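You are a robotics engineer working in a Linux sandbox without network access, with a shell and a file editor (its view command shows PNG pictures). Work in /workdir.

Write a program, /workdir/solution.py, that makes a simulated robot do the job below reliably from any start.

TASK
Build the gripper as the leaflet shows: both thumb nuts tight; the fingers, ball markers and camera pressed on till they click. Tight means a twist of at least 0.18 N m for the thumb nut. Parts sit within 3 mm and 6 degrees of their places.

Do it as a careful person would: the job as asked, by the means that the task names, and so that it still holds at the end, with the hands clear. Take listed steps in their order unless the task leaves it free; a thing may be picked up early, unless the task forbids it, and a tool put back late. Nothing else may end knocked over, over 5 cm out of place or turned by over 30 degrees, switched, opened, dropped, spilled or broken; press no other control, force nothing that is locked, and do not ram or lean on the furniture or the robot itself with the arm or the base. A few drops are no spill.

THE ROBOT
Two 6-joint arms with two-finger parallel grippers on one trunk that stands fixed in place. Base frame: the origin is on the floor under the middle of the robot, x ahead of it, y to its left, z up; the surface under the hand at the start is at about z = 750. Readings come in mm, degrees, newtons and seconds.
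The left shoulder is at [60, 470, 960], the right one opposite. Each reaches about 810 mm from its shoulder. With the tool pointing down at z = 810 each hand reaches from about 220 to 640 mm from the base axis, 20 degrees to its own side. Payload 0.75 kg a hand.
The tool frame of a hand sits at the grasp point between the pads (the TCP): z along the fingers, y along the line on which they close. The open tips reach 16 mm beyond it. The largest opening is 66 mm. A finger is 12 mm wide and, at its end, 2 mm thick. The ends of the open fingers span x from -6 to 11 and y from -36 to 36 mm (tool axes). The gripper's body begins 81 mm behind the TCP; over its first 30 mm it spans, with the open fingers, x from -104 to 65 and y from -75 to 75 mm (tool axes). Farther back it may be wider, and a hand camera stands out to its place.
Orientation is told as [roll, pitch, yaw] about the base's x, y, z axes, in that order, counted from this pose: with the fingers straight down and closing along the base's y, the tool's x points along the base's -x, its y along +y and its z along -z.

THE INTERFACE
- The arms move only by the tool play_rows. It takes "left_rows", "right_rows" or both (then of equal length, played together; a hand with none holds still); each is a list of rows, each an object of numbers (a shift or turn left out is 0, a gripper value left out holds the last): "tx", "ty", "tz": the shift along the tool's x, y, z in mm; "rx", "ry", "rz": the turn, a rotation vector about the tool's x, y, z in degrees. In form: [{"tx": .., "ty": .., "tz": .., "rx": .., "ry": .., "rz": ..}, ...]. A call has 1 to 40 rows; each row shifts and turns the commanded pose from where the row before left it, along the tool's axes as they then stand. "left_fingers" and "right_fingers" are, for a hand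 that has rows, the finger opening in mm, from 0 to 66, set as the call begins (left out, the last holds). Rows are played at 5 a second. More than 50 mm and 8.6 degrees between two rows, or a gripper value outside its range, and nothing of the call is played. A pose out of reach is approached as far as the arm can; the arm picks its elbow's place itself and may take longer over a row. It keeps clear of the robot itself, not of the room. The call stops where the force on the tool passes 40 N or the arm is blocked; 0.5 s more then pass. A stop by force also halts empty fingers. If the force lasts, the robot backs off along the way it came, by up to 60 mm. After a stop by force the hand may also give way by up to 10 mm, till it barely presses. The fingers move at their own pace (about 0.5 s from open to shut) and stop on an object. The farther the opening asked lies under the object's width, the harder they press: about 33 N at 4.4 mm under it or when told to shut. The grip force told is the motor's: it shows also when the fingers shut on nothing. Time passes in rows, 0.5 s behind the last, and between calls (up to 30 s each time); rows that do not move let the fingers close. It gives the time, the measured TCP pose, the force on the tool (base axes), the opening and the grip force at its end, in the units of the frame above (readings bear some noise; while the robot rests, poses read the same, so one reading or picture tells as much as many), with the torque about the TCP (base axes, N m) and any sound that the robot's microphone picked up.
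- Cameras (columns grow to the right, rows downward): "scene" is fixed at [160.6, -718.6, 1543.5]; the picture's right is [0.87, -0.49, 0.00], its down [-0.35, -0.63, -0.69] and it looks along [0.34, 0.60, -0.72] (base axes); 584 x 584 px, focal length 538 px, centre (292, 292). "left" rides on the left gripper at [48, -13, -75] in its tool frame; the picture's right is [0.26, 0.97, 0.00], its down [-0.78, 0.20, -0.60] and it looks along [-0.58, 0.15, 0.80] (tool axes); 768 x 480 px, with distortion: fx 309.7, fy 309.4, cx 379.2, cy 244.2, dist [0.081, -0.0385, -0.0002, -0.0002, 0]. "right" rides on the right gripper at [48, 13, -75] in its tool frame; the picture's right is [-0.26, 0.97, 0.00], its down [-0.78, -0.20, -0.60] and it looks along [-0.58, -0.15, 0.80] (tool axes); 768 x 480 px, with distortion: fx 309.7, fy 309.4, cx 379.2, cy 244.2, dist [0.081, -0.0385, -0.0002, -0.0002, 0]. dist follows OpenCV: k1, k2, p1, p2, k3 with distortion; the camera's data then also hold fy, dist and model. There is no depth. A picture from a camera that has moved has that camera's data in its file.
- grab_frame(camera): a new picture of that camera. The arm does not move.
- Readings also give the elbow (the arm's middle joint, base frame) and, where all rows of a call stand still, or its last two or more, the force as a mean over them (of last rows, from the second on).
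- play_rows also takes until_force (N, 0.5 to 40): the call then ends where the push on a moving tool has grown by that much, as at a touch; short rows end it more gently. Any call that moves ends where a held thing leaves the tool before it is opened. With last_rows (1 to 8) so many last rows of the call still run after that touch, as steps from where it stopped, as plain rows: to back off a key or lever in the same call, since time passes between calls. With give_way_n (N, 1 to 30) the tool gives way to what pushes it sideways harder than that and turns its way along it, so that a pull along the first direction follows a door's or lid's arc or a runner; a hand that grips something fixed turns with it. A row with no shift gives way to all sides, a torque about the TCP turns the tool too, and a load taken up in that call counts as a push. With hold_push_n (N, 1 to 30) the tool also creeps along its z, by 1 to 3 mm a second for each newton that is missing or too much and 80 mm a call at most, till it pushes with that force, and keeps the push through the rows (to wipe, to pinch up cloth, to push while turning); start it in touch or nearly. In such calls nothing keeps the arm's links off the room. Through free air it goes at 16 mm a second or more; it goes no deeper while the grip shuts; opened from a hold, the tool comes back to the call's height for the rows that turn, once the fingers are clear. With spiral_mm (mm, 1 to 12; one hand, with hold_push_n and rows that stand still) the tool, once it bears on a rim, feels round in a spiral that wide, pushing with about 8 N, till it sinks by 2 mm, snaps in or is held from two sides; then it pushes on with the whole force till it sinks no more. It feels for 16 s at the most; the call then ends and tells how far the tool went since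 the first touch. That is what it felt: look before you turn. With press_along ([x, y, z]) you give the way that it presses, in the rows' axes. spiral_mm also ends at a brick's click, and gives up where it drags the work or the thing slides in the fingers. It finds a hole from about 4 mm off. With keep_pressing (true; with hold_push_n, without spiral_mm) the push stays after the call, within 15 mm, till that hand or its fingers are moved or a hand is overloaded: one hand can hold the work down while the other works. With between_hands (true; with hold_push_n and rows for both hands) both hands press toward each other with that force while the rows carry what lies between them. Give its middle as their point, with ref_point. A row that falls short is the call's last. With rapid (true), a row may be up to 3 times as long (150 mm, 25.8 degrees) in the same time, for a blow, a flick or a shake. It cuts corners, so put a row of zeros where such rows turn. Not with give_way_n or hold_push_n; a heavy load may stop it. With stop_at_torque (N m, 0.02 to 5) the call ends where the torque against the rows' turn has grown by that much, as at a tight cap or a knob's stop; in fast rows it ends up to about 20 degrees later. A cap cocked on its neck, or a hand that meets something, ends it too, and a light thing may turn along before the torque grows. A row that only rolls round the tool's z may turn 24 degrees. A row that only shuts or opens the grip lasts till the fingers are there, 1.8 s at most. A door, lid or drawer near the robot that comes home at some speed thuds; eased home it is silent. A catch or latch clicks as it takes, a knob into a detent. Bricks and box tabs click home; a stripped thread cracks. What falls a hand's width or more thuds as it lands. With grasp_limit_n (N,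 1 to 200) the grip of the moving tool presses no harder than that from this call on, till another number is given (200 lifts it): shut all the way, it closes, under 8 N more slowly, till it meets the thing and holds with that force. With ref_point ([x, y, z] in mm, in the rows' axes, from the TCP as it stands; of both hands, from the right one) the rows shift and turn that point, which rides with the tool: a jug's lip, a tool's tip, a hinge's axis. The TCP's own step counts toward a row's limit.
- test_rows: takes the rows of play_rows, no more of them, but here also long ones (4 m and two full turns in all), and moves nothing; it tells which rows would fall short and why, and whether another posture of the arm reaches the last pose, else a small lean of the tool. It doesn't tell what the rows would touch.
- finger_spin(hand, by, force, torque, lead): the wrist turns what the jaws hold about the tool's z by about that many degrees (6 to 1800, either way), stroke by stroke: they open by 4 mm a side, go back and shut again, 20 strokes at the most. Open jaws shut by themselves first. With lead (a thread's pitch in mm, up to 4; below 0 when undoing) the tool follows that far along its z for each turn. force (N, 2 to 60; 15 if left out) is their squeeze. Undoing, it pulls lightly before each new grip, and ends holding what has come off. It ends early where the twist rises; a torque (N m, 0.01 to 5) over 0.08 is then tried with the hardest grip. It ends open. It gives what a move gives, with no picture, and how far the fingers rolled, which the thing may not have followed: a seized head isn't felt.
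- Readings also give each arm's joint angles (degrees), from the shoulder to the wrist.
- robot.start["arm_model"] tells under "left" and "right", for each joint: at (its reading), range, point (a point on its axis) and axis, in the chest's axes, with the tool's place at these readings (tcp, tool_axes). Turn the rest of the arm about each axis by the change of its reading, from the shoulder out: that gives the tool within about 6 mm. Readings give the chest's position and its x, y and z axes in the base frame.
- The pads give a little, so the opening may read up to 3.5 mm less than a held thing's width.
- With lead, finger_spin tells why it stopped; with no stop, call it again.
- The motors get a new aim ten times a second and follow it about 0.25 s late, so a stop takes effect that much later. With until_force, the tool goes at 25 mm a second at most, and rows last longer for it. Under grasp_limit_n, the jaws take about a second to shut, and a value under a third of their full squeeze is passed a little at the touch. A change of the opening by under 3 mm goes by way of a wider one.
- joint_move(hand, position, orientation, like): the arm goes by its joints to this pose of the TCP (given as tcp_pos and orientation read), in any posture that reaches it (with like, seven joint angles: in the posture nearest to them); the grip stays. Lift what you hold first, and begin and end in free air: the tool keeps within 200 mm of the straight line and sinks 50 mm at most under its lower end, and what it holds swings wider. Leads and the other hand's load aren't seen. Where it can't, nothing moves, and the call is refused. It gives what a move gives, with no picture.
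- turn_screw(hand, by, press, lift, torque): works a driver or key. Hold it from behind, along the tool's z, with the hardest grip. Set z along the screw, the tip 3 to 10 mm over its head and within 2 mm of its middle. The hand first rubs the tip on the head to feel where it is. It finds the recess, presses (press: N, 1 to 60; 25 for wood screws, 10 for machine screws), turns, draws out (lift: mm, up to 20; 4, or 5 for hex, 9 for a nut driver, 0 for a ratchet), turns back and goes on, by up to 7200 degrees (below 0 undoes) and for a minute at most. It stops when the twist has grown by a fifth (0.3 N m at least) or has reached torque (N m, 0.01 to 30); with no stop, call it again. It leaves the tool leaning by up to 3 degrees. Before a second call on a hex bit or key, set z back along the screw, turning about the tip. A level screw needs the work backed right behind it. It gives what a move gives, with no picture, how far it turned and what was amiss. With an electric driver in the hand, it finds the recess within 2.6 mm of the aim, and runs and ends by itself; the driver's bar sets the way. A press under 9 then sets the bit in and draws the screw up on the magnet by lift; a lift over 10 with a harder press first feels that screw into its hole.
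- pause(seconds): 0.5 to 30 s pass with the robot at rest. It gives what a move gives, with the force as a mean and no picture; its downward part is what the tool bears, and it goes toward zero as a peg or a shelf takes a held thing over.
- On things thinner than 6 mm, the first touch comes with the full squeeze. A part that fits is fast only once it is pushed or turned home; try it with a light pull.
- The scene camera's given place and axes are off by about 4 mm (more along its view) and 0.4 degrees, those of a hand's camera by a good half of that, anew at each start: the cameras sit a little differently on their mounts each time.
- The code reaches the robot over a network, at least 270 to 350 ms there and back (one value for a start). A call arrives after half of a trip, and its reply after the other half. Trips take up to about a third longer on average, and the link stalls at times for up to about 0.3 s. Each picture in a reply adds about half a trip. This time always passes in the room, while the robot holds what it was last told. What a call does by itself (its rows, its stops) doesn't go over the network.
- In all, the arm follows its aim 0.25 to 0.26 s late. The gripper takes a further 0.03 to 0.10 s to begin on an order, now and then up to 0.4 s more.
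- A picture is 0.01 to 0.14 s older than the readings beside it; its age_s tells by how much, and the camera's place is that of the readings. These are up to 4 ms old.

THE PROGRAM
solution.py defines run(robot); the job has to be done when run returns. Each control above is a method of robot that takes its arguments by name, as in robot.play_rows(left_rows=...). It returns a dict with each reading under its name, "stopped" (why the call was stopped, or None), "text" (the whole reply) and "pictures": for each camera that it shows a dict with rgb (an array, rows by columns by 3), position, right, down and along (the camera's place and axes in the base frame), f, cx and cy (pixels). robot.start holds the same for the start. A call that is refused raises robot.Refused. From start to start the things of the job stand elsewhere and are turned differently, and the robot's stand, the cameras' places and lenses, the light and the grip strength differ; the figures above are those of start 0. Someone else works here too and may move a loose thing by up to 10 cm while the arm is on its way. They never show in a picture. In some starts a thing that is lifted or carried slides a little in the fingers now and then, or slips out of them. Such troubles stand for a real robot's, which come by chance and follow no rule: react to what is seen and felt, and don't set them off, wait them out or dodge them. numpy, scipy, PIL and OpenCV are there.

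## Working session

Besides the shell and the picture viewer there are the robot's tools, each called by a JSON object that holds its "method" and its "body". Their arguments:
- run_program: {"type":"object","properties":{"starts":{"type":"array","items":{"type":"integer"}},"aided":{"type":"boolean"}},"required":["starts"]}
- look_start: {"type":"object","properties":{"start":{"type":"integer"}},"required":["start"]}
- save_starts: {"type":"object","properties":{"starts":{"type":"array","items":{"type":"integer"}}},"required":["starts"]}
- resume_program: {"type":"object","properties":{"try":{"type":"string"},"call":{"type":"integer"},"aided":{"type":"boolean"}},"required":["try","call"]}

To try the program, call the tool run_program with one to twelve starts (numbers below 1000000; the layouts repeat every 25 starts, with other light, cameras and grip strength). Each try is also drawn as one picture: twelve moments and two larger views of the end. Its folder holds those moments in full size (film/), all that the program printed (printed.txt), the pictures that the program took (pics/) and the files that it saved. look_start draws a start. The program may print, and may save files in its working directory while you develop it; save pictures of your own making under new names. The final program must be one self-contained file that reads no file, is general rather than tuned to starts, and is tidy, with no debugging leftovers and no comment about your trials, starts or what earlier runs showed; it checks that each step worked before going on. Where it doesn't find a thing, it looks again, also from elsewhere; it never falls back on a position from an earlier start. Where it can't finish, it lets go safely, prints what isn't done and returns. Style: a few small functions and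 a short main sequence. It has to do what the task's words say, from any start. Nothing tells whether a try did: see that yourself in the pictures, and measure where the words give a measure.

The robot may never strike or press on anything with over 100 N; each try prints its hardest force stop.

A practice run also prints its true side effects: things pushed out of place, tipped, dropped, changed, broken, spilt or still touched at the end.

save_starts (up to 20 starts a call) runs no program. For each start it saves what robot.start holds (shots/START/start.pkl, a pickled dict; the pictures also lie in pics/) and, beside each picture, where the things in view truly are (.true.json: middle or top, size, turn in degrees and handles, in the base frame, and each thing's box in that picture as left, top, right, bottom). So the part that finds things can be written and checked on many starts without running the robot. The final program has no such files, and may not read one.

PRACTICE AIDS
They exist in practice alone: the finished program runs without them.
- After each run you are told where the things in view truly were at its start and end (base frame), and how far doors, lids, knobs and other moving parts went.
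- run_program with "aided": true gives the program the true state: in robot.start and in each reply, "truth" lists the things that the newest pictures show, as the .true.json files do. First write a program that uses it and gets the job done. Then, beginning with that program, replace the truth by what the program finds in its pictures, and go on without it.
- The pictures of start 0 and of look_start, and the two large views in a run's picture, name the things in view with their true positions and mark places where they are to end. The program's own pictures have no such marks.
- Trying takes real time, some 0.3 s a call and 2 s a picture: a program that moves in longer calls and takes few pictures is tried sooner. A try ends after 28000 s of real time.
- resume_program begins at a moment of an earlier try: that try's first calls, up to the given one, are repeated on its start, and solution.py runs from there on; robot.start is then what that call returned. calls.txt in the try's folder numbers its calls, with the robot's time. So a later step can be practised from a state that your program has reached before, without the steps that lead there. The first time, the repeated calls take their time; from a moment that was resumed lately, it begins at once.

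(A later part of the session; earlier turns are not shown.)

```bash
cd /workdir; cat src/j_moves.py
```

```text
# ---------------------------------------------------------------- fine moves


def miss(arm, goal, points):
    """How far these points (tool axes) lie beside where the goal would have them, at the most."""
    return np.linalg.norm((apply(arm.pose, points) - apply(goal, points))[:, :2], axis=1).max()


def creep(arm, goal, way, points, tolerance, tries=3):
    """Stop exactly at a pose, with every joint ready to go on in the direction `way`.

    Joints with friction can't make small corrections, so each try backs off and comes again with a better command.
    """
    q = joints_for(arm.side, goal)
    ahead = joints_for(arm.side, shift(*6 * np.array(way)) @ goal) - q
    sense = np.where(ahead < 0, -1, 1)
    back = sense * np.maximum(np.abs(ahead), 0.55)
    for k in range(tries):
        end = q - arm.errors[:6] + arm.sag + FRICTION * sense
        if not arm.play([end - back - 2 * FRICTION * sense] * 2 + [end - back * part for part in np.linspace(0.8, 0, 6)]):
            return
        off = gap_between(arm.pose, goal)[0]
        arm.sag = np.clip(arm.sag + (q - arm.q) * (0.85 if off > 2.2 else 0.5), SAG - 2, SAG + 2)
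        log("   creep", round(miss(arm, goal, points), 2), twist(inv(goal) @ arm.pose))  #LOG
        if miss(arm, goal, points) < tolerance * (1 + 0.25 * k) and off < 2.5:
            return


def retreat(arm, opening):
    """Open the jaws and draw the hand back along its fingers."""
    arm.let_go(opening)
    arm.slide(arm.pose @ shift(z=-APPROACH), 9)


# ---------------------------------------------------------------- searching


def refit(bench, shot, thing):
    """Mend a thing's pose from a close shot. False if it is not there any more."""
    kind, others = thing.kind, hiding(bench.things(thing)[1:], [thing.middle])
    known = [other for other in bench.loose if other.sure and other is not thing]
    fits = [fit_thing(shot, kind, thing.pose, others)]
    if fits[0].score < (0.55 if thing.sure and thing.upright else 0.7):
        level = max(TABLE, lowest(balls_of(thing)) - kind.wobble[0] - 4)
        fits += [fit for fit in detect(shot, kind, spots_near(thing.middle, 25, 25, level), True, 2, others)
                 if possible(bench, fit) and not any(overlap(fit, other) for other in known)][:1]
    best = max(fits, key=lambda fit: fit.score + 0.04 * (fit is fits[0]) + 0.04 * fit.upright)
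    agreed = max(np.divide(best.off(thing.pose), (9, 15))) < 1
    log("  refit", kind.name, [round(fit.score, 2) for fit in fits], twist(inv(thing.pose) @ best.pose), best.upright, error_of(best))  #LOG
    keep(shot, "refit", [(best.shape, best.pose)])  #LOG
    if best.score < (0.42 if thing.sure and agreed else 0.54) or not possible(bench, best):
        bench.loose.remove(thing)
        return False
    thing.looks = (thing.looks + 1) * agreed
    thing.sure = best.sure or agreed and (thing.sure or best.upright or thing.looks > 1)
    thing.pose, thing.score = best.pose, max(best.score, 0.56)
    bench.loose = [other for other in bench.loose if other is thing or other.kind is not kind or not overlap(thing, other)]
    return True


def inspect(bench, kind, least):
    """Take closer looks at doubtful parts of this kind, likeliest first. Pauses after each part."""
    for thing in sorted(bench.loose, key=lambda thing: -thing.score):
        if thing.kind is kind and not thing.sure and thing.score > least and thing in bench.loose:
            arm = nearer_arm(bench, thing.middle)
            for swing in (0, 70, -70):
                shot = look(bench, arm, thing.middle, 160 + kind.shape.size / 3, 0.6, swing) or look(bench, arm, thing.middle, 240, 0.6, swing)
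                if shot and (not refit(bench, shot, thing) or thing.sure):
                    break
            else:
                bench.loose.remove(thing)
            yield


def search_assembly(bench, kind):
    """Look from several sides for a part that has dropped onto the assembly or into its place. Pauses after each look."""
    levels, misses = (10, 21 if bench.open_steps(DECK) else 59 if bench.open_steps(COVER) else 66), 0
    for swing, arm in itertools.product((-50, 50), bench.arms.values()):
        shot = look(bench, arm, apply(bench.gauge.base, (0, 0, 40)), 220, 0.5, swing)
        base = shot and measure_base(bench, arm, shot)
        if base is not None:
            others = hiding(bench.assembly(), [base[:3, 3]])
            fits = [fit_thing(shot, kind, base @ bench.place_of(step) @ shift(z=share * step.depth), others)
                    for step in bench.open_steps(kind) for share in (0, 0.5, 1)]
            bench.loose += [fit for fit in fits if fit.score > 0.5 and possible(bench, fit)]
            notice(bench, shot, [kind], apply(base, list(itertools.product(range(-80, 81, 40), (-40, 0, 40), levels))), True)
            keep(shot, "assembly", [(t.shape, t.pose) for t in bench.loose if t.kind is kind])  #LOG
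        elif shot and (misses := misses + 1) == 2:
            find_base(bench)
        yield


def search(bench, kind, lost_at):
    """Look for parts of a kind, first near where one was lost and then all over the table. Pauses after each look."""
    middle = bench.gauge.base[:3, 3] if lost_at is None else lost_at
    cells = sorted(table_cells(bench), key=lambda cell: norm(cell - middle))
    near = [cell for cell in cells if lost_at is not None and norm((cell - middle)[:2]) < 150]
    rounds = [sweep(bench, [kind], area, distance, True, swing)
              for area, distance, swing in ((near, 240, 0), (near, 220, 80), (cells, 290, 30), (cells, 250, -40))]
    rounds.insert(0 if lost_at is not None and norm((lost_at - bench.gauge.base[:3, 3])[:2]) < 110 else 3, search_assembly(bench, kind))
    for looks in rounds:
        for _ in looks:
            yield
            yield from inspect(bench, kind, 0.52)
        yield from inspect(bench, kind, 0.45)


def locate(bench, kind):
    """The loose parts of this kind, after a search if some are missing."""
    for _ in itertools.chain([None], search(bench, kind, bench.lost_at)):
        found = [thing for thing in bench.likeliest(kind) if thing.sure]
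        if len(found) == len(bench.open_steps(kind)):
            break
    bench.lost_at = None
    if not found:
        raise Trouble("it was not found")
    return found


# ---------------------------------------------------------------- taking and putting down


def measure_load(arm, shot, lying=None, others=()):
    """Mend the pose of the part in the hand from a shot. False if it is not seen there.

    A part that was just taken is less well known, and may still be turned as it was `lying` (tool axes).
    """
    load, pad, fits = arm.load, arm.pose @ shift(*PAD), []
    guesses = [(load.pose, (0.7, 0.4, 0.7, 0.6, 1.2, 0.6) if lying is None else (2, 1, 1.5, 1.2, 3, 1.5), 2), (load.pose, (5, 1, 5, 2, 12, 3), 14)]
    if lying is not None and abs(rotvec(lying @ inv(load.pose))[0]) > 6:
        guesses.append((lying, (3, 2, 3, 5, 4, 2), 8))
    for guess, spread, tries in guesses:
        pose, match, _ = best_fit(shot, [(load.shape, shift(*-PAD) @ guess)], belief(pad, *spread), others, tries, (12, 7, 4, 2))
        fits.append((match, pose @ shift(*-PAD) @ guess))
        if fits[0][0] > 0.62:
            break
    match, pose = max(fits, key=lambda fit: fit[0] + 0.06 * (fit is fits[0]))
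    log("  load", load.kind.name, [round(fit[0], 2) for fit in fits], twist(inv(pad) @ pose @ inv(load.pose) @ shift(*PAD)), "gap", arm.gap)  #LOG
    keep(shot, "load", [(load.shape, pose)])  #LOG
    if match > 0.35:
        load.pose = inv(arm.pose) @ pose
    return match > 0.35


def check_load(arm, lying=None):
    """Take a shot that shows the part in the hand, and mend its pose."""
    for _ in range(2):
        shot = take_shot(arm)
        if measure_load(arm, shot, lying):
            return shot
        arm.slide(shift(z=12) @ arm.pose, 4)
    raise Trouble("it does not lie in the jaws as it should")


def check_place(bench, arm, thing):
    """Look from above a grasp whether the thing is still there, and mend its pose."""
    before, shot = thing.pose, take_shot(arm)
    if thing.kind is BASE:
        thing.pose = base_in(bench, arm, shot)
    elif not refit(bench, shot, thing):
        bench.lost_at = thing.middle
        raise Trouble("it is not where it was")
    if norm(thing.middle - apply(before, thing.shape.middle)) > 10 or gap_between(before, thing.pose)[1] > 12:
        raise Trouble("it lies otherwise than it seemed")


def base_in(bench, arm, shot):
    pose = measure_base(bench, arm, shot)
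    bench.base_lost = pose is None
    if bench.base_lost:
        raise Trouble("the base is not where it was")
    return pose


def grip(bench, plan):
    """Close the hand on the plan's thing."""
    arm, thing, grasp = bench.arms[plan.side], plan.thing, plan.grasp
    hold = inv(thing.pose) @ plan.tool
    above = shift(z=-min(APPROACH - 15, 24 - apply(inv(hold), corners_of(thing.shape))[:, 2].min()))
    go(bench, arm, plan.tool @ shift(z=-APPROACH), grasp.opening)
    check_place(bench, arm, thing)
    arm.slide(thing.pose @ hold @ above @ shift(z=-6), 12)
    creep(arm, thing.pose @ hold @ above, plan.tool[:3, 2], [PAD], 1.3)
    check_place(bench, arm, thing)
    tool = thing.pose @ hold
    if miss(arm, tool @ above, [PAD]) > 2:
        creep(arm, tool @ above, tool[:3, 2], [PAD], 1.3, 2)
    arm.slide(tool, 4)
    if (inv(tool) @ arm.pose)[2, 3] < -3:
        arm.slide(tool @ shift(z=-1), 1)
    slip = twist(inv(tool) @ arm.pose)
    arm.set_fingers(0)
    log("  at grasp", slip, "gap", arm.gap, grasp.width)  #LOG
    if not -5 < arm.gap - grasp.width < 2.5:
        thing.missed.append(plan.tool)
        retreat(arm, grasp.opening)
        raise Trouble("the grasp missed")
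    arm.load, arm.origin = Thing(thing.kind, shift(-slip[0], 0, -slip[2]) @ inv(grasp.tool)), thing.pose
    bench.loose = [other for other in bench.loose if other is not thing]


def pick(bench, plan):
    """Take the plan's thing and lift it."""
    arm = bench.arms[plan.side]
    grip(bench, plan)
    lying = inv(arm.pose) @ arm.origin
    arm.slide(raised(arm.side, arm.pose, 45), 7)
    check_load(arm, lying)


def put_down(bench, arm, goal):
    """Set the held part down at this pose, or turned a little if the arm needs that, and let go."""
    load, arm.origin, middle = arm.load, None, apply(goal, arm.load.shape.middle)
    turned = {yaw: shift(*middle) @ turn(z=yaw) @ shift(*-middle) @ goal for yaw in (0, -15, 15, -35, 35)}
    goal = turned[min(turned, key=lambda yaw: strain(arm.side, turned[yaw] @ inv(load.pose)) + abs(yaw) / 5)]
    go(bench, arm, raised(arm.side, goal @ inv(load.pose), 25))
    measure_load(arm, take_shot(arm))
    tool = goal @ inv(load.pose)
    creep(arm, shift(z=14) @ tool, (0, 0, -1), [PAD], 3, 2)
    arm.slide(shift(z=-2) @ tool, 2.5)
    log("  put", twist(inv(goal) @ arm.pose @ load.pose))  #LOG
    bench.loose.append(Thing(load.kind, shift(*(arm.pose @ load.pose - goal)[:2, 3]) @ goal, 0.8))
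    retreat(arm, min(66, arm.gap + 14))


def free_spots(bench, thing, sides):
    """Poses (cost, pose) for a part on the front strip or the middle of the table, in easy reach of one of these arms."""
    things, carrier, spots, goals = bench.things(thing), nearer_arm(bench, thing.middle).side, [], []
    for x, y in itertools.product(range(270, 490, 25), range(-560, 561, 35)):
        spot = np.array([x, y, TABLE])
        if x < 330 or abs(y) < 150:
            spans = {side: norm((spot - shoulder(side))[:2]) for side in SIDES}
            excess = max(0, min(abs(spans[side] - 400) for side in sides) - 60) / 50, max(0, spans[carrier] - 560) / 70
            gap = clearance(np.array([[*spot, thing.shape.size / 2 + 35]]), things)
            spots.append((crowding(gap + 30, 60) + norm(excess) ** 2 + norm(spot - thing.middle) / 500, spot))
    for cost, spot in sorted(spots, key=lambda item: item[0])[:4]:
        goals += [(cost, shift(*spot) @ turn(z=yaw)) for yaw in range(0, 360, 30)]
        inward = heading(shoulder(carrier) - spot)
        goals += [(cost + 9, shift(*spot) @ turn(z=inward + aside - heading(rest[:3, 2])) @ rest)
                  for rest in rest_poses(thing.kind, True) if abs(rest[2, 2]) < 0.1 and not thing.upright for aside in (-75, 75)]
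    return goals


def free_hands(bench):
    """After trouble: put a part that is still held back where it was taken, and let go."""
    for arm in bench.arms.values():
        if arm.load is not None and arm.origin is not None:
            arm.slide(raised(arm.side, arm.pose, 35), 6)
            put_down(bench, arm, arm.origin)
        elif arm.load is not None:
            bench.lost_at, bench.base_lost = apply(arm.pose, PAD), bench.base_lost or arm.load.kind is BASE
            retreat(arm, min(66, arm.gap + 14))


def bring_base_near(bench, attempt):
    """Slide the base to where both arms can work on it from above. True once it is there."""
    base = Thing(BASE, bench.gauge.base)
    path = plan_slide(base.pose, bench.things(base), attempt)
    plan = path and plan_carry(base, [(0, path[-1])], bench.things(base), 30, 40, path[::2])
    log("base plan", plan and (plan.side, plan.grasp.pitch, plan.grasp.width, round(plan.cost, 1), twist(plan.goal)))  #LOG
    if plan:
        arm = bench.arms[plan.side]
        grip(bench, plan)
        arm.origin = None
        try:
            arm.follow([joints_for(arm.side, shift(z=1) @ pose @ inv(arm.load.pose)) for pose in path])
        finally:
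            bench.gauge.base = arm.pose @ arm.load.pose
            bench.gauge.base[2, 3] = base.pose[2, 3]
        retreat(arm, plan.grasp.opening)
        bench.base_lost = not confirm_base(bench, arm, bench.gauge.base)
    return not path
```

```bash
cd /workdir; cat src/k_build.py src/l_main.py
```

```text
# ---------------------------------------------------------------- building

PITCH, THREAD = 1.0, 5.9  # mm that a nut sinks in one turn, and in all before it can get tight
STROKE = 142.0            # degrees that the wrist rolls either way
FIRM, TIGHT = 0.1, 0.25   # N m
DROOP = shift(y=-6) @ turn(x=4.5) @ shift(y=6)  # how a rack tips in its slot under a finger's weight


def dipped(step, aside, height, share=1.0):
    """A pose of the part in its seat's axes: its first corner this far inside and above its place, with this share of its lean."""
    if step.lean is None:
        return shift(z=height)
    corner = step.kind.shape.low
    return shift(*corner + (aside, aside, height)) @ turn(*np.multiply(step.lean, share)) @ shift(*-corner)


def line_up(bench, arm, step, place):
    """Bring the held part over its place, just clear of it. Gives the seat's pose."""
    go(bench, arm, bench.gauge.base @ place @ dipped(step, 2, step.rise + 16) @ inv(arm.load.pose))
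    for k in range(4):
        seat = base_in(bench, arm, check_load(arm)) @ place
        goal, points = seat @ dipped(step, 2, step.rise + 4) @ inv(arm.load.pose), apply(arm.load.pose, key_points(step.kind))
        log("  line", round(miss(arm, goal, points), 2), twist(inv(goal) @ arm.pose))  #LOG
        if k == 3 or k and miss(arm, goal, points) < 0.6 + 0.4 * k and gap_between(arm.pose, goal)[0] < 3:
            return seat
        creep(arm, goal, (0, 0, -1), points, 0.8, 2)


def sight_seat(bench, arm, place, seat):
    """Measure the held part and the base anew. Gives the seat's pose."""
    shot = take_shot(arm)
    measure_load(arm, shot, others=hiding(bench.assembly(), [seat[:3, 3]]))
    base = measure_base(bench, arm, shot)
    return seat if base is None else base @ place


def height_over(arm, seat):
    """How far the higher end of the held part is above its seat."""
    return apply(inv(seat) @ arm.pose @ arm.load.pose, key_points(arm.load.kind))[:, 2].max()


def bear(arm, seat, force, radius=0.0):
    """Press the held part toward its seat with about this force, circling out to this radius, and ease off again."""
    off = twist(inv(seat) @ arm.pose @ arm.load.pose)
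    level = shift(z=off[2]) @ turn(*off[3:5] * arm.load.kind.long * bool(radius))
    radii = [radius * min(1, k / 14) for k in range(22 if radius else 5)] + [0]
    circle = [shift(*apply(turn(z=50 * k), (out, 0, 0))) @ turn(z=0.7 * out * math.sin(1.4 * k)) for k, out in enumerate(radii)]
    extra = np.outer(np.minimum(1, np.arange(1, len(circle) + 1) / 4), give(arm.side, arm.q, seat[:3, 3], np.array([0, 0, -force])))
    arm.follow([joints_for(arm.side, seat @ pose @ level @ inv(arm.load.pose)) for pose in circle], extra=extra)
    log("  bear", force, radius, twist(inv(seat) @ arm.pose @ arm.load.pose), arm.reply[arm.side + "_force"], arm.clicked)  #LOG
    if force > 5:
        arm.play([arm.command - extra[-1] * share for share in (0.5, 0.9)] if not arm.astray else [arm.command])


def lean_in(arm, step, seat):
    """Start the held part into its pocket: one corner first, then against the walls, then upright."""
    stops = [(2, step.depth - 5, 1), (-2.5, step.depth - 6, 1), (-2.5, step.depth - 7, 0), (0, 1, 0)]
    poses = [arm.pose] + [seat @ dipped(step, *stop) @ inv(arm.load.pose) for stop in stops]
    arm.follow([q for a, b in zip(poses, poses[1:]) for q in arm.line(b, 1.3, a, 2)])
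    log("  entered", twist(inv(seat) @ arm.pose @ arm.load.pose), arm.reply[arm.side + "_force"], arm.clicked)  #LOG


def peck(arm, step, seat):
    """Start the held part onto its pegs with light dips, each aimed against the miss of the one before."""
    aim = seat
    for _ in range(3):
        top, bottom = (aim @ shift(z=step.depth + height) @ inv(arm.load.pose) for height in (4, -6))
        arm.follow(arm.line(top, 2.2) + arm.line(bottom, 1.8, top) + [joints_for(arm.side, bottom)])
        off = twist(inv(seat) @ arm.pose @ arm.load.pose)
        log("  peck", off, arm.reply[arm.side + "_force"], arm.clicked)  #LOG
        if height_over(arm, seat) < step.depth - 3:
            return
        aim = aim @ shift(*-0.5 * off[:2]) @ turn(z=-0.5 * off[5])


def enter(bench, arm, step, place):
    """Start the held part into its place. Gives the seat's pose, and whether the part has begun to go in."""
    seat = line_up(bench, arm, step, place)
    if step.finish == "screw":
        arm.slide(seat @ shift(z=step.depth - 3) @ inv(arm.load.pose), 1.5)
    else:
        (lean_in if step.lean else peck)(arm, step, seat)
    for radius in (0,) if step.host else (2.5, 4, 0):  # circling would drag a sliding host along
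        seat = sight_seat(bench, arm, place, seat)
        log("  at", twist(inv(seat) @ arm.pose @ arm.load.pose))  #LOG
        begun = arm.clicked or started(step, seat, arm.pose @ arm.load.pose, 1.4 if step.finish == "screw" else 4)
        if begun or not radius:
            return seat, begun
        bear(arm, seat, 2.5, radius)


def push_home(bench, arm, step, place, seat):
    """Slide the held part on as far as it goes, and press it where it catches or has to click. True once it is home."""
    height = np.inf
    for force, radius in ((5, 0), (5, 2.5), (9, 0), (14, 0), (0, 0)) if step.finish else ((4, 0), (4, 2.5), (4, 3.5), (0, 0)):
        if not arm.clicked and height_over(arm, seat) < height - 2.5:
            arm.slide(seat @ shift(z=-1) @ inv(arm.load.pose), 2.5)
            log("  lowered", twist(inv(seat) @ arm.pose @ arm.load.pose), arm.reply[arm.side + "_force"], arm.clicked)  #LOG
        if not arm.clicked:
            seat = sight_seat(bench, arm, place, seat)
        height = height_over(arm, seat)
        log("  height", round(height, 1))  #LOG
        if step.finish and not force and abs(height) < 1.5:  # pressed hard and fully down: the click went unheard
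            arm.clicked = True
        if arm.clicked or not step.finish and -4 < height < (1.7 if force else 4.5):
            return True
        if height < -4:
            break
        if force and (force < 6 or height < 7):
            bear(arm, seat, force, radius)
    return False


def wrist_angle(side, q):
    """The wrist's roll, counted the way that tightens a nut."""
    return -SIDES[side] * q[5]


def roll(arm, aim, angle, fingers=None, **options):
    """Set the fingers, then roll the wrist to this angle while the other joints keep the commands `aim`. False if it was stopped."""
    start, end = arm.command[5], -SIDES[arm.side] * angle
    angles = [start] * 2 * (fingers is not None) + list(np.linspace(start, end, int(abs(end - start) / 23) + 2))
    return arm.play([np.r_[aim[:5], last] for last in angles], fingers, **options)


def wind_back(arm, aim, seat):
    """Let go of the nut, roll back and see that the jaws stand round it. Gives the commands that keep them there."""
    roll(arm, aim, -STROKE, 44)
    goal = seat @ shift(z=22) @ DOWN
    goal = goal @ turn(z=twist(inv(goal) @ arm.pose)[5])
    off = twist(inv(goal) @ arm.pose)
    log("  back", off)  #LOG
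    if norm(off[:2]) > 1.6 or abs(off[2]) > 2:
        creep(arm, goal, (0, 0, -1), np.zeros((1, 3)), 1)
    return arm.command


def tighten(arm, aim, drag):
    """Turn on in steps, bearing down so that the base stays put, and read the twist less the wrist's drag.

    True once the nut is tight, False if it or the base slips first, and None at the end of the stroke.
    """
    aim, twists, firm = aim + give(arm.side, arm.q, arm.pose[:3, 3], np.array([0, 0, -5])), [0], True
    while (angle := wrist_angle(arm.side, arm.command)) < STROKE + 15 * firm:
        roll(arm, aim, angle + (4 if firm else 16))
        twists.append(arm.reply[arm.side + "_ft_torque"][2] - drag)
        firm = twists[-1] > FIRM
        log("  tighten", round(angle), round(twists[-1], 2), round(drag, 2), arm.gap, arm.pose[:3, 3])  #LOG
        if arm.gap < 20 or sum(value > FIRM for value in twists) > 12:
            return False
        if min(twists[-2:]) >= TIGHT or sum(twists[-5:]) >= 4.3 * TIGHT:
            return True


def screw_down(arm, seat, thread):
    """Turn the held nut down its post: briskly for so many mm of thread, then feeling for the twist. True once it is tight."""
    aim, brisk, drags, arm.load = arm.command, 360 * thread / PITCH, [0.12, 0.12], None
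    for _ in range(12):
        start = wrist_angle(arm.side, arm.command)
        free = roll(arm, aim, min(STROKE, start + max(brisk, 5)), 0, stop_at_torque=0.3)
        log("  stroke", free, round(brisk), (inv(seat) @ arm.pose)[:3, 3], arm.gap, arm.reply[arm.side + "_ft_torque"])  #LOG
        if free and start + brisk > STROKE and arm.gap > 20:
            drags.append(np.clip(arm.reply[arm.side + "_ft_torque"][2], 0.05, 0.25))
        elif (tight := tighten(arm, aim, np.mean(drags))) is not None:
            return tight
        brisk -= wrist_angle(arm.side, arm.command) - start
        aim = wind_back(arm, aim, seat)
    return False


def sight_host(bench, arm, step):
    """Measure where the sliding part that is to carry a step's part stands in its slot."""
    host, peg = step.host, apply(step.place, (0, 0, 4))
    for swing in (0, 60, -60):
        shot = look(bench, arm, apply(bench.seat_of(step), (0, 0, 8)), 170, 0.65, swing)
        base = shot and measure_base(bench, arm, shot)
        if base is not None:
            seat = base @ host.place
            others = [(shape, base @ place) for shape, place in bench.members() if place is not bench.built[host]] + held(arm)
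            pose, match, _ = best_fit(shot, [(host.kind.shape, np.eye(4))], belief(seat, 12, 0.7, 0.4, 1.2, 0.3, 0.7), others,
                                      spans=(3, 2), starts=[seat @ shift(x) for x in range(-14, 15, 2)])
            shown = (outline(shot, host.kind.shape, pose, others)[0][:, 2] > peg[2]).sum()
            log("  host", round(match, 2), shown, apply(inv(seat) @ pose, peg) - peg, truth_of(host, host.place))  #LOG
            keep(shot, "host", [(host.kind.shape, pose)])  #LOG
            if match > 0.4 and shown > 10:
                bench.built[host] = host.place @ shift(*(apply(inv(seat) @ pose, peg) - peg)[:2])
                return


def insert(bench, arm, step, place):
    """Bring the held part home in its place. False if it is on its thread but not tight."""
    for attempt in range(3 if step.kind.long else 5):
        if step.host and attempt:
            sight_host(bench, arm, step)
            place = bench.place_of(step)
        seat, arm.clicked = bench.gauge.base @ place, False
        resumed = started(step, seat, arm.pose @ arm.load.pose, 6)
        seat, begun = (seat, True) if resumed else enter(bench, arm, step, place)
        if begun and step.finish == "screw":
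            return screw_down(arm, seat, height_over(arm, seat) - 2.5 if resumed else THREAD)
        if begun and push_home(bench, arm, step, place, seat):
            return True
        arm.slide(shift(z=step.rise + 14 - (arm.pose @ arm.load.pose - seat)[2, 3]) @ arm.pose, 5)
    raise Trouble("it does not go in")


def fit_in_place(bench, arm, shot, step, place):
    """How well a shot shows a step's part at about this place, and its pose in the axes of that place."""
    base = base_in(bench, arm, shot)
    others = [(shape, base @ other) for shape, other in bench.members() if other is not place]
    pose, match, _ = best_fit(shot, [(step.kind.shape, np.eye(4))], belief(base @ place, 1.5, 1.5, 1.5, 1.5, 1.5, 2), others, 6)
    log("  seat", step.kind.name, round(match, 2), twist(inv(base @ place) @ pose), truth_of(step, place))  #LOG
    keep(shot, "seat", [(step.kind.shape, pose)])  #LOG
    return match * min(1, 0.35 + 0.8 * colour_match(shot, step.kind.shape, pose, others)), inv(base @ place) @ pose


def check_seat(bench, arm, step, place):
    """Look, from several sides if need be, whether a part sits in its place; count it as built only if it does."""
    bench.built[step] = place
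    arm.set_fingers(66)
    for swing in (None, 40, -40):
        with contextlib.suppress(Trouble):
            if bench.base_lost:
                find_base(bench)
            shot = take_shot(arm) if swing is None else look(bench, arm, apply(bench.gauge.base @ place, step.kind.shape.middle), 190, 0.6, swing)
            match, pose = fit_in_place(bench, arm, shot, step, place) if shot else (0, None)
            if match > 0.42 and max(np.divide(Thing(step.kind, pose).off(np.eye(4)), (2.8, 5))) < 1:
                return
    del bench.built[step]
    raise Trouble("it does not sit in its place")


def plan_aside(bench, thing, sides):
    """A plan to stand a part on a free spot of the table, in easy reach of one of these arms."""
    return plan_carry(thing, free_spots(bench, thing, sides), bench.things(thing), 60, 150, rough=True)


def plans_for(bench, thing, steps, movable):
    """Plans for a part as (cost, plan, step): straight to its place, or (with no step) to where it is easier to take."""
    things, plans = bench.things(thing), []
    seats = [(0, bench.seat_of(step) @ same) for step in steps for same in alike(thing.kind)]
    direct = plan_carry(thing, seats, things, 12, 0 if steps[0].finish == "screw" else 60)
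    if direct:
        plans.append((direct.cost, direct, min(steps, key=lambda step: norm((bench.seat_of(step) - direct.goal)[:3, 3]))))
    if movable and (not direct or direct.cost > 9):
        straight = [grasp for grasp in grasps_of(thing.kind) if grasp.pitch == 0]
        sides = [side for side in SIDES if any(put_pose(side, grasp, seats, things, 12)[0] < 6 for grasp in straight)]
        aside = plan_aside(bench, thing, sides or SIDES)
        plans += [(aside.cost + 7 + 4 * bench.moves, aside, None)] if aside else []
    thing.sure = thing.sure and bool(plans)
    return plans


def choose(bench, kind):
    """The best plan for a part of this kind, and its step; no step if the plan only moves it, or a part that is in its way."""
    parts, steps, movable = locate(bench, kind), bench.open_steps(kind), True
    for thing, step in itertools.product(parts, steps):
        if started(step, bench.seat_of(step), thing.pose):
            parts, steps, movable = [thing], [step], step.finish != "screw"
    plans = [plan for thing in parts for plan in plans_for(bench, thing, steps, movable)]
    log("plans", [(round(c, 1), d and STEPS.index(d), p.side, p.grasp.pitch, p.grasp.width, p.grasp.opening, p.thing.middle.round().tolist(), p.thing.upright) for c, p, d in plans])  #LOG
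    if plans:
        return min(plans, key=lambda item: item[0])[1:]
    for other in sorted(bench.loose, key=lambda other: norm(other.middle - parts[0].middle)):
        if other.sure and norm(other.middle - parts[0].middle) < 130 and (plan := plan_aside(bench, other, SIDES)):
            return plan, None
    raise Trouble("there is no way to take it")


def take(bench, plan, step):
    """Take the part for a step, and leave it where it is if it has begun to go in. Gives its place on the base."""
    arm, seat = bench.arms[plan.side], bench.seat_of(step)
    way_round = inv(seat) @ plan.goal
    if started(step, seat, plan.thing.pose):
        grip(bench, plan)
        way_round = min(alike(step.kind), key=lambda same: gap_between(seat @ same, arm.pose @ arm.load.pose)[1])
        return bench.place_of(step) @ way_round
    if step.host:
        sight_host(bench, arm, step)
    elif step.kind.long:  # measure the base from where the part will hide it
        go(bench, arm, shift(z=step.rise + 16) @ plan.goal @ plan.grasp.tool, plan.grasp.opening)
        base_in(bench, arm, take_shot(arm))
    pick(bench, plan)
    if step.finish == "screw":  # begin with the wrist wound back
        way_round = min(alike(NUT), key=lambda same: abs(wrist_angle(arm.side, joints_for(arm.side, seat @ same @ inv(arm.load.pose))) + 90))
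    return bench.place_of(step) @ way_round


def build(bench, kind):
    """Bring a part of this kind to its place, or nearer to it. True once it sits there."""
    plan, step = choose(bench, kind)
    arm = bench.arms[plan.side]
    if step is None:
        pick(bench, plan)
        put_down(bench, arm, plan.goal)
        bench.moves += 1
        return False
    place = take(bench, plan, step)
    home = insert(bench, arm, step, place)
    retreat(arm, plan.grasp.release)
    bench.lost_at = apply(bench.gauge.base, place[:3, 3])
    if not home:
        bench.loose.append(Thing(kind, base_in(bench, arm, take_shot(arm)) @ place @ shift(z=3), 0.7))
        raise Trouble("it does not get tight")
    if step.finish != "click":
        check_seat(bench, arm, step, place)
    elif not arm.clicked:
        raise Trouble("it came off again")
    elif step.host:
        bench.built[step.host] = bench.built[step.host] @ DROOP
        place = bench.place_of(step)
    bench.built[step], bench.lost_at, bench.moves = place, None, 0
    return True


# ---------------------------------------------------------------- the job

PATIENCE = 750.0  # seconds after which no new attempt at a step is begun


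def persist(bench, name, action):
    """Repeat an action till it has worked, tidying up after each trouble."""
    deadline = bench.clock() + PATIENCE
    for attempt in itertools.takewhile(lambda _: bench.clock() < deadline, range(15)):
        try:
            free_hands(bench)
            if bench.base_lost:
                find_base(bench)
            if action(attempt):
                return
        except (Trouble, bench.robot.Refused) as trouble:
            print(f"The {name}: {trouble}.")
            log("TROUBLE", name, trouble)  #LOG
    raise Trouble(f"gave up on the {name}")


def finish(bench):
    """Let go, take the hands clear and tell what is not done."""
    for action in (free_hands, free_hands, *(functools.partial(travel, arm=arm, goal=park_pose(side)) for side, arm in bench.arms.items())):
        try:
            action(bench)
        except (Trouble, bench.robot.Refused) as trouble:
            print(f"While clearing the hands: {trouble}.")
    missing = [step.kind.name for step in STEPS if step not in bench.built]
    print("Not done: " + ", ".join(missing) + "." if missing else "The gripper is built.")


def run(robot):
    bench = Bench(robot)
    try:
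        persist(bench, "table", lambda _: survey(bench))
        persist(bench, "base", lambda attempt: bring_base_near(bench, attempt))
        for step in STEPS:
            persist(bench, step.kind.name, lambda _: build(bench, step.kind))
    except Trouble as trouble:
        print(f"Stopped: {trouble}.")
    finish(bench)
```

```bash
cd /workdir; cat src/h_plan.py src/g_hand.py
```

```text
# ---------------------------------------------------------------- planning


def clearance(balls, things):
    """The least gap between balls (x, y, z, radius) and things."""
    least = 40.0
    for thing in things:
        shape, local = thing.shape, apply(inv(thing.pose), balls[:, :3])
        near = (np.abs(local - shape.middle) - (shape.high - shape.middle)).max(1) - balls[:, 3] < least
        if near.any():
            least = min(least, (shape.distances(local[near]) - balls[near, 3]).min())
    return least


def placed(pose, balls):
    return np.c_[apply(pose, balls[:, :3]), balls[:, 3]]


def balls_of(thing):
    edges = thing.shape.edges[::len(thing.shape.edges) // 80 + 1]
    return placed(thing.pose, np.r_[edges[:, [0, 1, 2, 12]], np.pad(corners_of(thing.shape), ((0, 0), (0, 1)))])


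def arm_balls(arm):
    return hand_balls(66) if arm.load is None else np.r_[hand_balls(round(arm.gap)), balls_of(arm.load)]


def lowest(balls):
    return (balls[:, 2] - balls[:, 3]).min()


def tilt_of(tool):
    return acos(-tool[2, 2])


def cheapest(options, more):
    """The least (cost, option), where `more` gives each option's further cost, which is slow to reckon."""
    best = np.inf, None
    for cost, option in sorted(options, key=lambda item: item[0]):
        if cost >= best[0]:
            break
        best = min(best, (cost + more(option), option), key=lambda item: item[0])
    return best


class Grasp:
    """A way to hold a part: `tool` is the tool's pose in the part's axes."""

    def __init__(self, point, way, width, pitch, back, slack, cost):
        self.tool = shift(*point) @ turn(z=way - 90) @ DOWN @ turn(y=pitch) @ shift(*-PAD) @ shift(z=-back)
        self.width, self.pitch, self.cost = width, pitch, cost + 0.4 * back + (20 - slack) / 4
        self.opening, self.release = min(66, width + slack), min(66, width + 8)


@functools.cache
def grasps_of(kind):
    grasps = []
    for (rank, (point, way, width)), half, pitch, back, slack in itertools.product(
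            enumerate(kind.grips), (0, 180) if kind.turns == 1 else (0,), range(-150, 151, 10), (0, 2.5, 5, 7), (20, 9)):
        grasp = Grasp(point, way + half, width, pitch, back, slack, 0.5 * rank)
        tips = apply(grasp.tool, [(1.5, side * (width / 2 - 1.5), 14.7) for side in (-1, 1)])
        end_on = kind is MARKER and 0 < pitch < 40  # the camera would see nothing but the white ball
        if kind.shape.inside(tips).all() and not end_on:
            shut, ajar = (clearance(placed(grasp.tool, hand_balls(width + more)), [Thing(kind, np.eye(4))]) for more in (0, 6))
            grasp.cost += crowding(max(0, ajar), 3)
            grasps += [grasp] * bool(shut > -1)
    return grasps


def room_cost(side, tool, opening, things, floor):
    """The cost of the things and the table that crowd the hand at this pose and on its way there."""
    balls = hand_balls(opening) + np.outer(16 - hand_balls(opening)[:, 2], (0, 0, 0, 0.05))
    cost = crowding(lowest(placed(tool, balls)) - floor, 2.5) + strain(side, tool @ shift(z=-APPROACH)) / 3
    if cost == np.inf:
        return cost
    return cost + crowding(min(clearance(placed(tool @ shift(z=-back), balls), things) for back in (0, 20, 45)), 9)


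def pick_pose(side, thing, grasp, things, rough):
    """The cheapest (cost, tool pose) to take a thing with this grasp. Closing jaws may turn the thing a little into line."""
    kind, options = thing.kind, []
    slants = [(0, 0)] if not kind.turns and thing.upright else itertools.product(kind.yields[0], kind.yields[1] + (-18, 18, -25, 25) * rough)
    for (yaw, roll), same in itertools.product(slants, alike(kind)):
        tool = thing.pose @ same @ grasp.tool
        if tool[2, 2] < -0.2:
            pad, across = apply(tool, PAD), np.cross(tool[:3, 1], (0, 0, 1))
            tool = shift(*pad) @ turn(z=yaw) @ turn(*roll * across) @ shift(*-pad) @ tool
            cost = (yaw / 10) ** 2 + (roll / 5) ** 2 + (tilt_of(tool) / 35) ** 2 + (tool[2, 1] / 0.25) ** 2
            options.append((cost + strain(side, tool) + 8 * sum(max(np.divide(gap_between(tool, old), (12, 20))) < 1 for old in thing.missed), tool))
    heights = apply(thing.pose, corners_of(thing.shape))[:, 2]
    floor = min(heights.min(), TABLE + 4) - 4 * (np.ptp(heights) < 7)  # for a flat thing the tips may bear on the table
    return cheapest(options, lambda tool: room_cost(side, tool, grasp.opening, things, floor)
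                    + crowding(clearance(placed(tool, hand_balls(grasp.opening)), [thing]), 2.5))


def put_pose(side, grasp, poses, things, lean):
    """The cheapest (cost, pose) of these (cost, pose) for a held part. `lean` is the hand's tilt that costs one."""
    options = [(cost + strain(side, pose @ grasp.tool) + (grasp.pitch / lean) ** 2, pose) for cost, pose in poses]
    return cheapest(options, lambda pose: room_cost(side, pose @ grasp.tool, grasp.release, things, TABLE))


class Carry:
    """A plan to take a thing and to put it down at `goal`."""

    def __init__(self, side, thing, grasp):
        self.side, self.thing, self.grasp = side, thing, grasp
        self.cost, self.tool, self.goal = np.inf, None, None


def plan_carry(thing, goals, things, lean, most, through=(), rough=False):
    """The cheapest way for either arm to bring a thing to one of the goals, a list of (cost, pose).

    The hand is pitched by `most` degrees at the most. If it is `rough`, the thing may end askew in the jaws.
    """
    def rest_of(plan):
        cost, plan.tool = pick_pose(plan.side, thing, plan.grasp, things, rough)
        if cost < np.inf:
            more, plan.goal = put_pose(plan.side, plan.grasp, goals, things, lean)
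            cost += more - (plan.grasp.pitch / lean) ** 2 + max((strain(plan.side, pose @ plan.grasp.tool) for pose in through), default=0)
        return cost

    sides = [side for side in SIDES if norm(thing.middle - shoulder(side)) < 830]
    cost, plan = cheapest([(grasp.cost + (grasp.pitch / lean) ** 2, Carry(side, thing, grasp))
                           for side in sides for grasp in grasps_of(thing.kind) if abs(grasp.pitch) <= most], rest_of)
    if plan:
        plan.cost = cost
    return plan


def base_costs(places, points):
    """For places of the base (x, y, yaw), the cost of coming near these points or the table's edge."""
    x, y, yaw = np.moveaxis(places.astype(np.float32)[..., None], -2, 0)
    cos, sin, right, ahead = np.cos(np.radians(yaw)), np.sin(np.radians(yaw)), points[:, 0] - x, points[:, 1] - y
    gap = np.maximum(np.abs(cos * right + sin * ahead) - BASE.shape.high[0], np.abs(cos * ahead - sin * right) - BASE.shape.high[1]).min(-1)
    near_edge = (x - np.abs(cos) * BASE.shape.high[0] - np.abs(sin) * BASE.shape.high[1])[..., 0]
    return ((30 - gap).clip(0) / 8) ** 2 + ((222 - near_edge).clip(0) / 12) ** 2


def work_cost(places):
    """How hard it is for both arms to work on the base at these places (x, y, yaw): too far off, or a marker too near the trunk."""
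    along = np.stack([np.cos(np.radians(places[..., 2])), np.sin(np.radians(places[..., 2]))], -1)
    spans = [np.linalg.norm(places[..., :2] + k * along - shoulder(side)[:2], axis=-1) for side, k in (("left", 0), ("right", 75), ("right", -75))]
    nearest = places[..., 0] - 50 * np.abs(along[..., 0]) - 47 * along[..., 1]
    return sum(((span - 545).clip(0) / 12) ** 2 for span in spans) + ((242 - nearest).clip(0) / 9) ** 2


def plan_slide(base, things, seed):
    """Poses along which the base can slide between the parts to a good place for the work; none if it is in one."""
    points = np.concatenate([distant(balls_of(thing)[:, :2], 12) for thing in things if norm(thing.middle[:2] - (400, 20)) < 450]).astype(np.float32)
    random, start = np.random.default_rng(seed), np.r_[base[:2, 3], heading(base[:3, 0])]
    if work_cost(start) < 6:
        return []
    best, spread = np.linspace(start, (290, -30, start[2] + wrap(70 - start[2], 180)), 4), np.array([[0, 0, 0], [70, 70, 45], [70, 70, 45], [15, 20, 20]])
    for scale in (1, 1, 0.7, 0.5, 0.3, 0.15):
        stops = best + scale * spread * random.normal(size=(500, 4, 3)) * random.random((500, 1, 1))
        places = np.concatenate([np.linspace(stops[:, k], stops[:, k + 1], 9) for k in range(3)])
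        crowd = base_costs(places, points)
        length = np.linalg.norm(np.diff(stops, axis=1), axis=2).sum(1)
        best = stops[np.argmin(crowd.max(0) + crowd.mean(0) + crowd[-1] + work_cost(stops[:, 3]) + length / 100)]
    log("slide", best.ravel(), base_costs(np.concatenate([np.linspace(best[k], best[k + 1], 4) for k in range(3)]), points))  #LOG
    places = [np.linspace(a, b, int(max(norm((b - a)[:2]) / 9, abs(b - a)[2] / 3)) + 2)[1:] for a, b in zip(best, best[1:])]
    return [shift(x, y, base[2, 3]) @ turn(z=yaw) for x, y, yaw in np.concatenate(places)]


def raised(side, tool, height):
    """The pose that much higher, drawn in where the arm would not reach it."""
    tool = shift(z=max(0, height)) @ tool
    wrist = wrist_of(side, tool)
    spare = math.sqrt(max(0, REACH ** 2 - wrist[2] ** 2)) / norm(wrist[:2])
    return shift(*wrist[:2] * min(0, spare - 1)) @ tool if height > 0 else tool


def within_limits(path):
    """Joint angles made continuous from the first on, and held within the joints' ranges."""
    return list(np.unwrap(path, period=360, axis=0).clip(LIMITS[0] - 2, LIMITS[1] + 2))


def route(arm, goal, things):
    """Joint angles that lead up, over the things and down to the goal."""
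    balls, start, routes = arm_balls(arm), arm.pose, []
    near = norm((goal - start)[:2, 3]) < 70 and gap_between(start, goal)[1] < 30
    for height in (0,) * near + (95, 130, 165, 210):
        up, over = (raised(arm.side, tool, TABLE + height - lowest(placed(tool, balls))) for tool in (start, goal))
        rise = within_limits([arm.q] + arm.line(up, 25))[1:]
        *descent, last = within_limits([joints_for(arm.side, goal)] + arm.line(over, 16, goal))
        count = int(max(gap_between(up, over)[0] / 28, np.abs(last - rise[-1]).max() / 5.5)) + 2
        middle = [rise[-1] + (last - rise[-1]) * (1 - math.cos(math.pi * (k + 1) / count)) / 2 for k in range(count)]
        swept = [placed(tool_at(arm.side, q), balls) for q in middle]
        gap = min(min(clearance(points, things), lowest(points) - TABLE - height + 40) for points in swept)
        routes.append((gap, rise + middle + descent[::-1]))
        if gap > (22 if height else 4):
            break
    return max(routes, key=lambda item: item[0])[1]

# ---------------------------------------------------------------- the hand's own shape

# Sections of one finger: z, x from, x to, and its inner and outer side (from the gripping face).
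FINGER_SECTIONS = np.array([[16, -5, 8.5, 0, 2.5], [0, -8, 12, 0, 7], [-20, -16, 17, 2, 14], [-40, -25, 23, 4, 21],
                            [-55, -30, 30, 5, 25], [-81, -25, 25, 0, 25]])
FINGER_OUTLINE = np.array([[-2, 0, 16.5], [8, 0, 16.5], [8, 2.5, 16.5], [-28, 9, -53], [-28, 25, -53], [19, 5, -39],
                           [23, 20, -45], [24, 7, -56], [26, 25, -57], [0, 8, -68], [15, 25, -70]])
PAD = np.array([1.5, 0, 8])  # the middle of a grip, from the TCP
APPROACH = 65.0              # how far back along its fingers the hand waits before a grip


@functools.lru_cache(256)
def hand_balls(opening):
    """Balls (x, y, z, radius) that cover the hand, in the tool's axes."""
    balls = []
    for z in (16, 12, 8, 4, 0, -6, -12, -18, -25, -32, -40, -48, -56, -66, -76):
        low, high, inner, outer = (np.interp(-z, -FINGER_SECTIONS[:, 0], column) for column in FINGER_SECTIONS.T[1:])
        middle, half = (low + high) / 2, (high - low) / 2
        across = [(middle + part * half, inner) for part in (-1, -0.5, 0, 0.5, 1)] + [(middle + part * half, outer) for part in (-0.7, 0, 0.7)]
        balls += [(x, k * (opening / 2 + y), z, 0) for x, y in across for k in (-1, 1)]
    balls += [(x, y, -97, 16) for x in (-12, 12) for y in np.linspace(-61, 61, 9)]
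    balls += [(54, y, -78, 14) for y in (-13, 13)] + [(35, 0, -90, 12)]
    balls += [(x, y, z, 22) for x, z in ((-83, -120), (-80, -140), (-50, -145)) for y in (-8, 8)]
    balls += [(0, 0, z, 42) for z in (-135, -170, -205)]
    return np.array(balls, float)


def take_shot(arm):
    """A new picture of the arm's camera, with the fingers marked as hiding what is behind them."""
    reply = arm.robot.grab_frame(camera=arm.side)
    arm.listen(reply)
    shot = Shot(reply["pictures"][arm.side], arm.camera(), arm.white)
    arm.white = shot.white
    for k in (-1, 1):
        shot.cover(apply(inv(shot.pose) @ arm.pose, (FINGER_OUTLINE + (0, arm.gap / 2, 0)) * (1, k, 1)), 5)
    return shot


def view_pose(arm, target, distance, ray, fits):
    """A tool pose from which the camera sees the target along (about) this ray, clear of the fingers and their load."""
    sight = arm.mount[:3, :3] @ (0, -0.33 if arm.load is None else -0.55, 1)
    outward, options = heading(target - shoulder(arm.side)), []
    for swing, tilt, roll in itertools.product((0, -40, 40), range(-10, 65, 10), range(-150, 151, 30)):
        tool = turn(z=outward + swing) @ turn(y=-tilt) @ DOWN @ turn(z=roll)
        way = tool[:3, :3] @ sight / norm(sight)
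        tool[:3, 3] = target - distance * way - tool[:3, :3] @ arm.mount[:3, 3]
        cost = strain(arm.side, tool) + (acos(way @ ray / norm(ray)) / 12) ** 2
        if cost < np.inf:
            options.append((cost + np.abs(joints_for(arm.side, tool) - arm.q)[3:].sum() / 150, tool))
    return next((tool for _, tool in sorted(options, key=lambda option: option[0]) if fits(tool)), None)


class Gauge:
    """A Kalman filter for the errors of both arms' readings and for the pose of the base, fed by pictures of the base."""

    ARM_SPREAD = [0.7, 0.7, 0.7, 2.5, 2.5, 2.5, 2.2, 2.2, 2.2, 0.3, 0.3, 0.3]
    NOISE = np.diag(np.square([0.5, 0.5, 0.5, 0.2, 0.2, 0.12]))

    def __init__(self):
        self.errors = np.zeros(24)
        self.spread = np.diag(np.square(self.ARM_SPREAD * 2 + [40, 40, 2, 0.1, 0.1, 10]))
        self.base = None

    def share(self, side):
        return slice(0, 12) if side == "left" else slice(12, 24)

    def loosen(self, distance, angle):
        self.spread[24:, 24:] += np.diag(np.square([distance, distance, 0, 0, 0, angle]))

    def rates(self, arm):
        """How the base's apparent pose changes with each unknown."""
        rates, seen = np.zeros((6, 30)), inv(self.base) @ arm.camera()
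        changes = [twist(seen @ inv(arm.camera(step)) @ self.base) / 0.01 for step in 0.01 * np.eye(12)]
        rates[:, self.share(arm.side)], rates[:, 24:] = np.array(changes).T, np.eye(6)
        return rates

    def prior(self, arm):
        rates = self.rates(arm)
        return self.base, np.linalg.inv(rates @ self.spread @ rates.T + self.NOISE)

    def learn(self, arm, pose, stiffness):
        """Take in a fit that was made with `prior`. Gives the fitted pose as the corrected camera sees it."""
        weight, seen = self.prior(arm)[1], inv(arm.camera()) @ pose
        gain = self.spread @ self.rates(arm).T @ weight
        change = gain @ twist(inv(self.base) @ pose)
        self.spread -= gain @ (np.linalg.inv(weight) - np.linalg.inv(stiffness)) @ gain.T
        self.spread[:24, :24] += np.diag(np.square(0.015 * np.array(self.ARM_SPREAD * 2)))
        self.errors += change[:24]
        self.base = self.base @ untwist(change[24:])
        return arm.camera() @ seen
```

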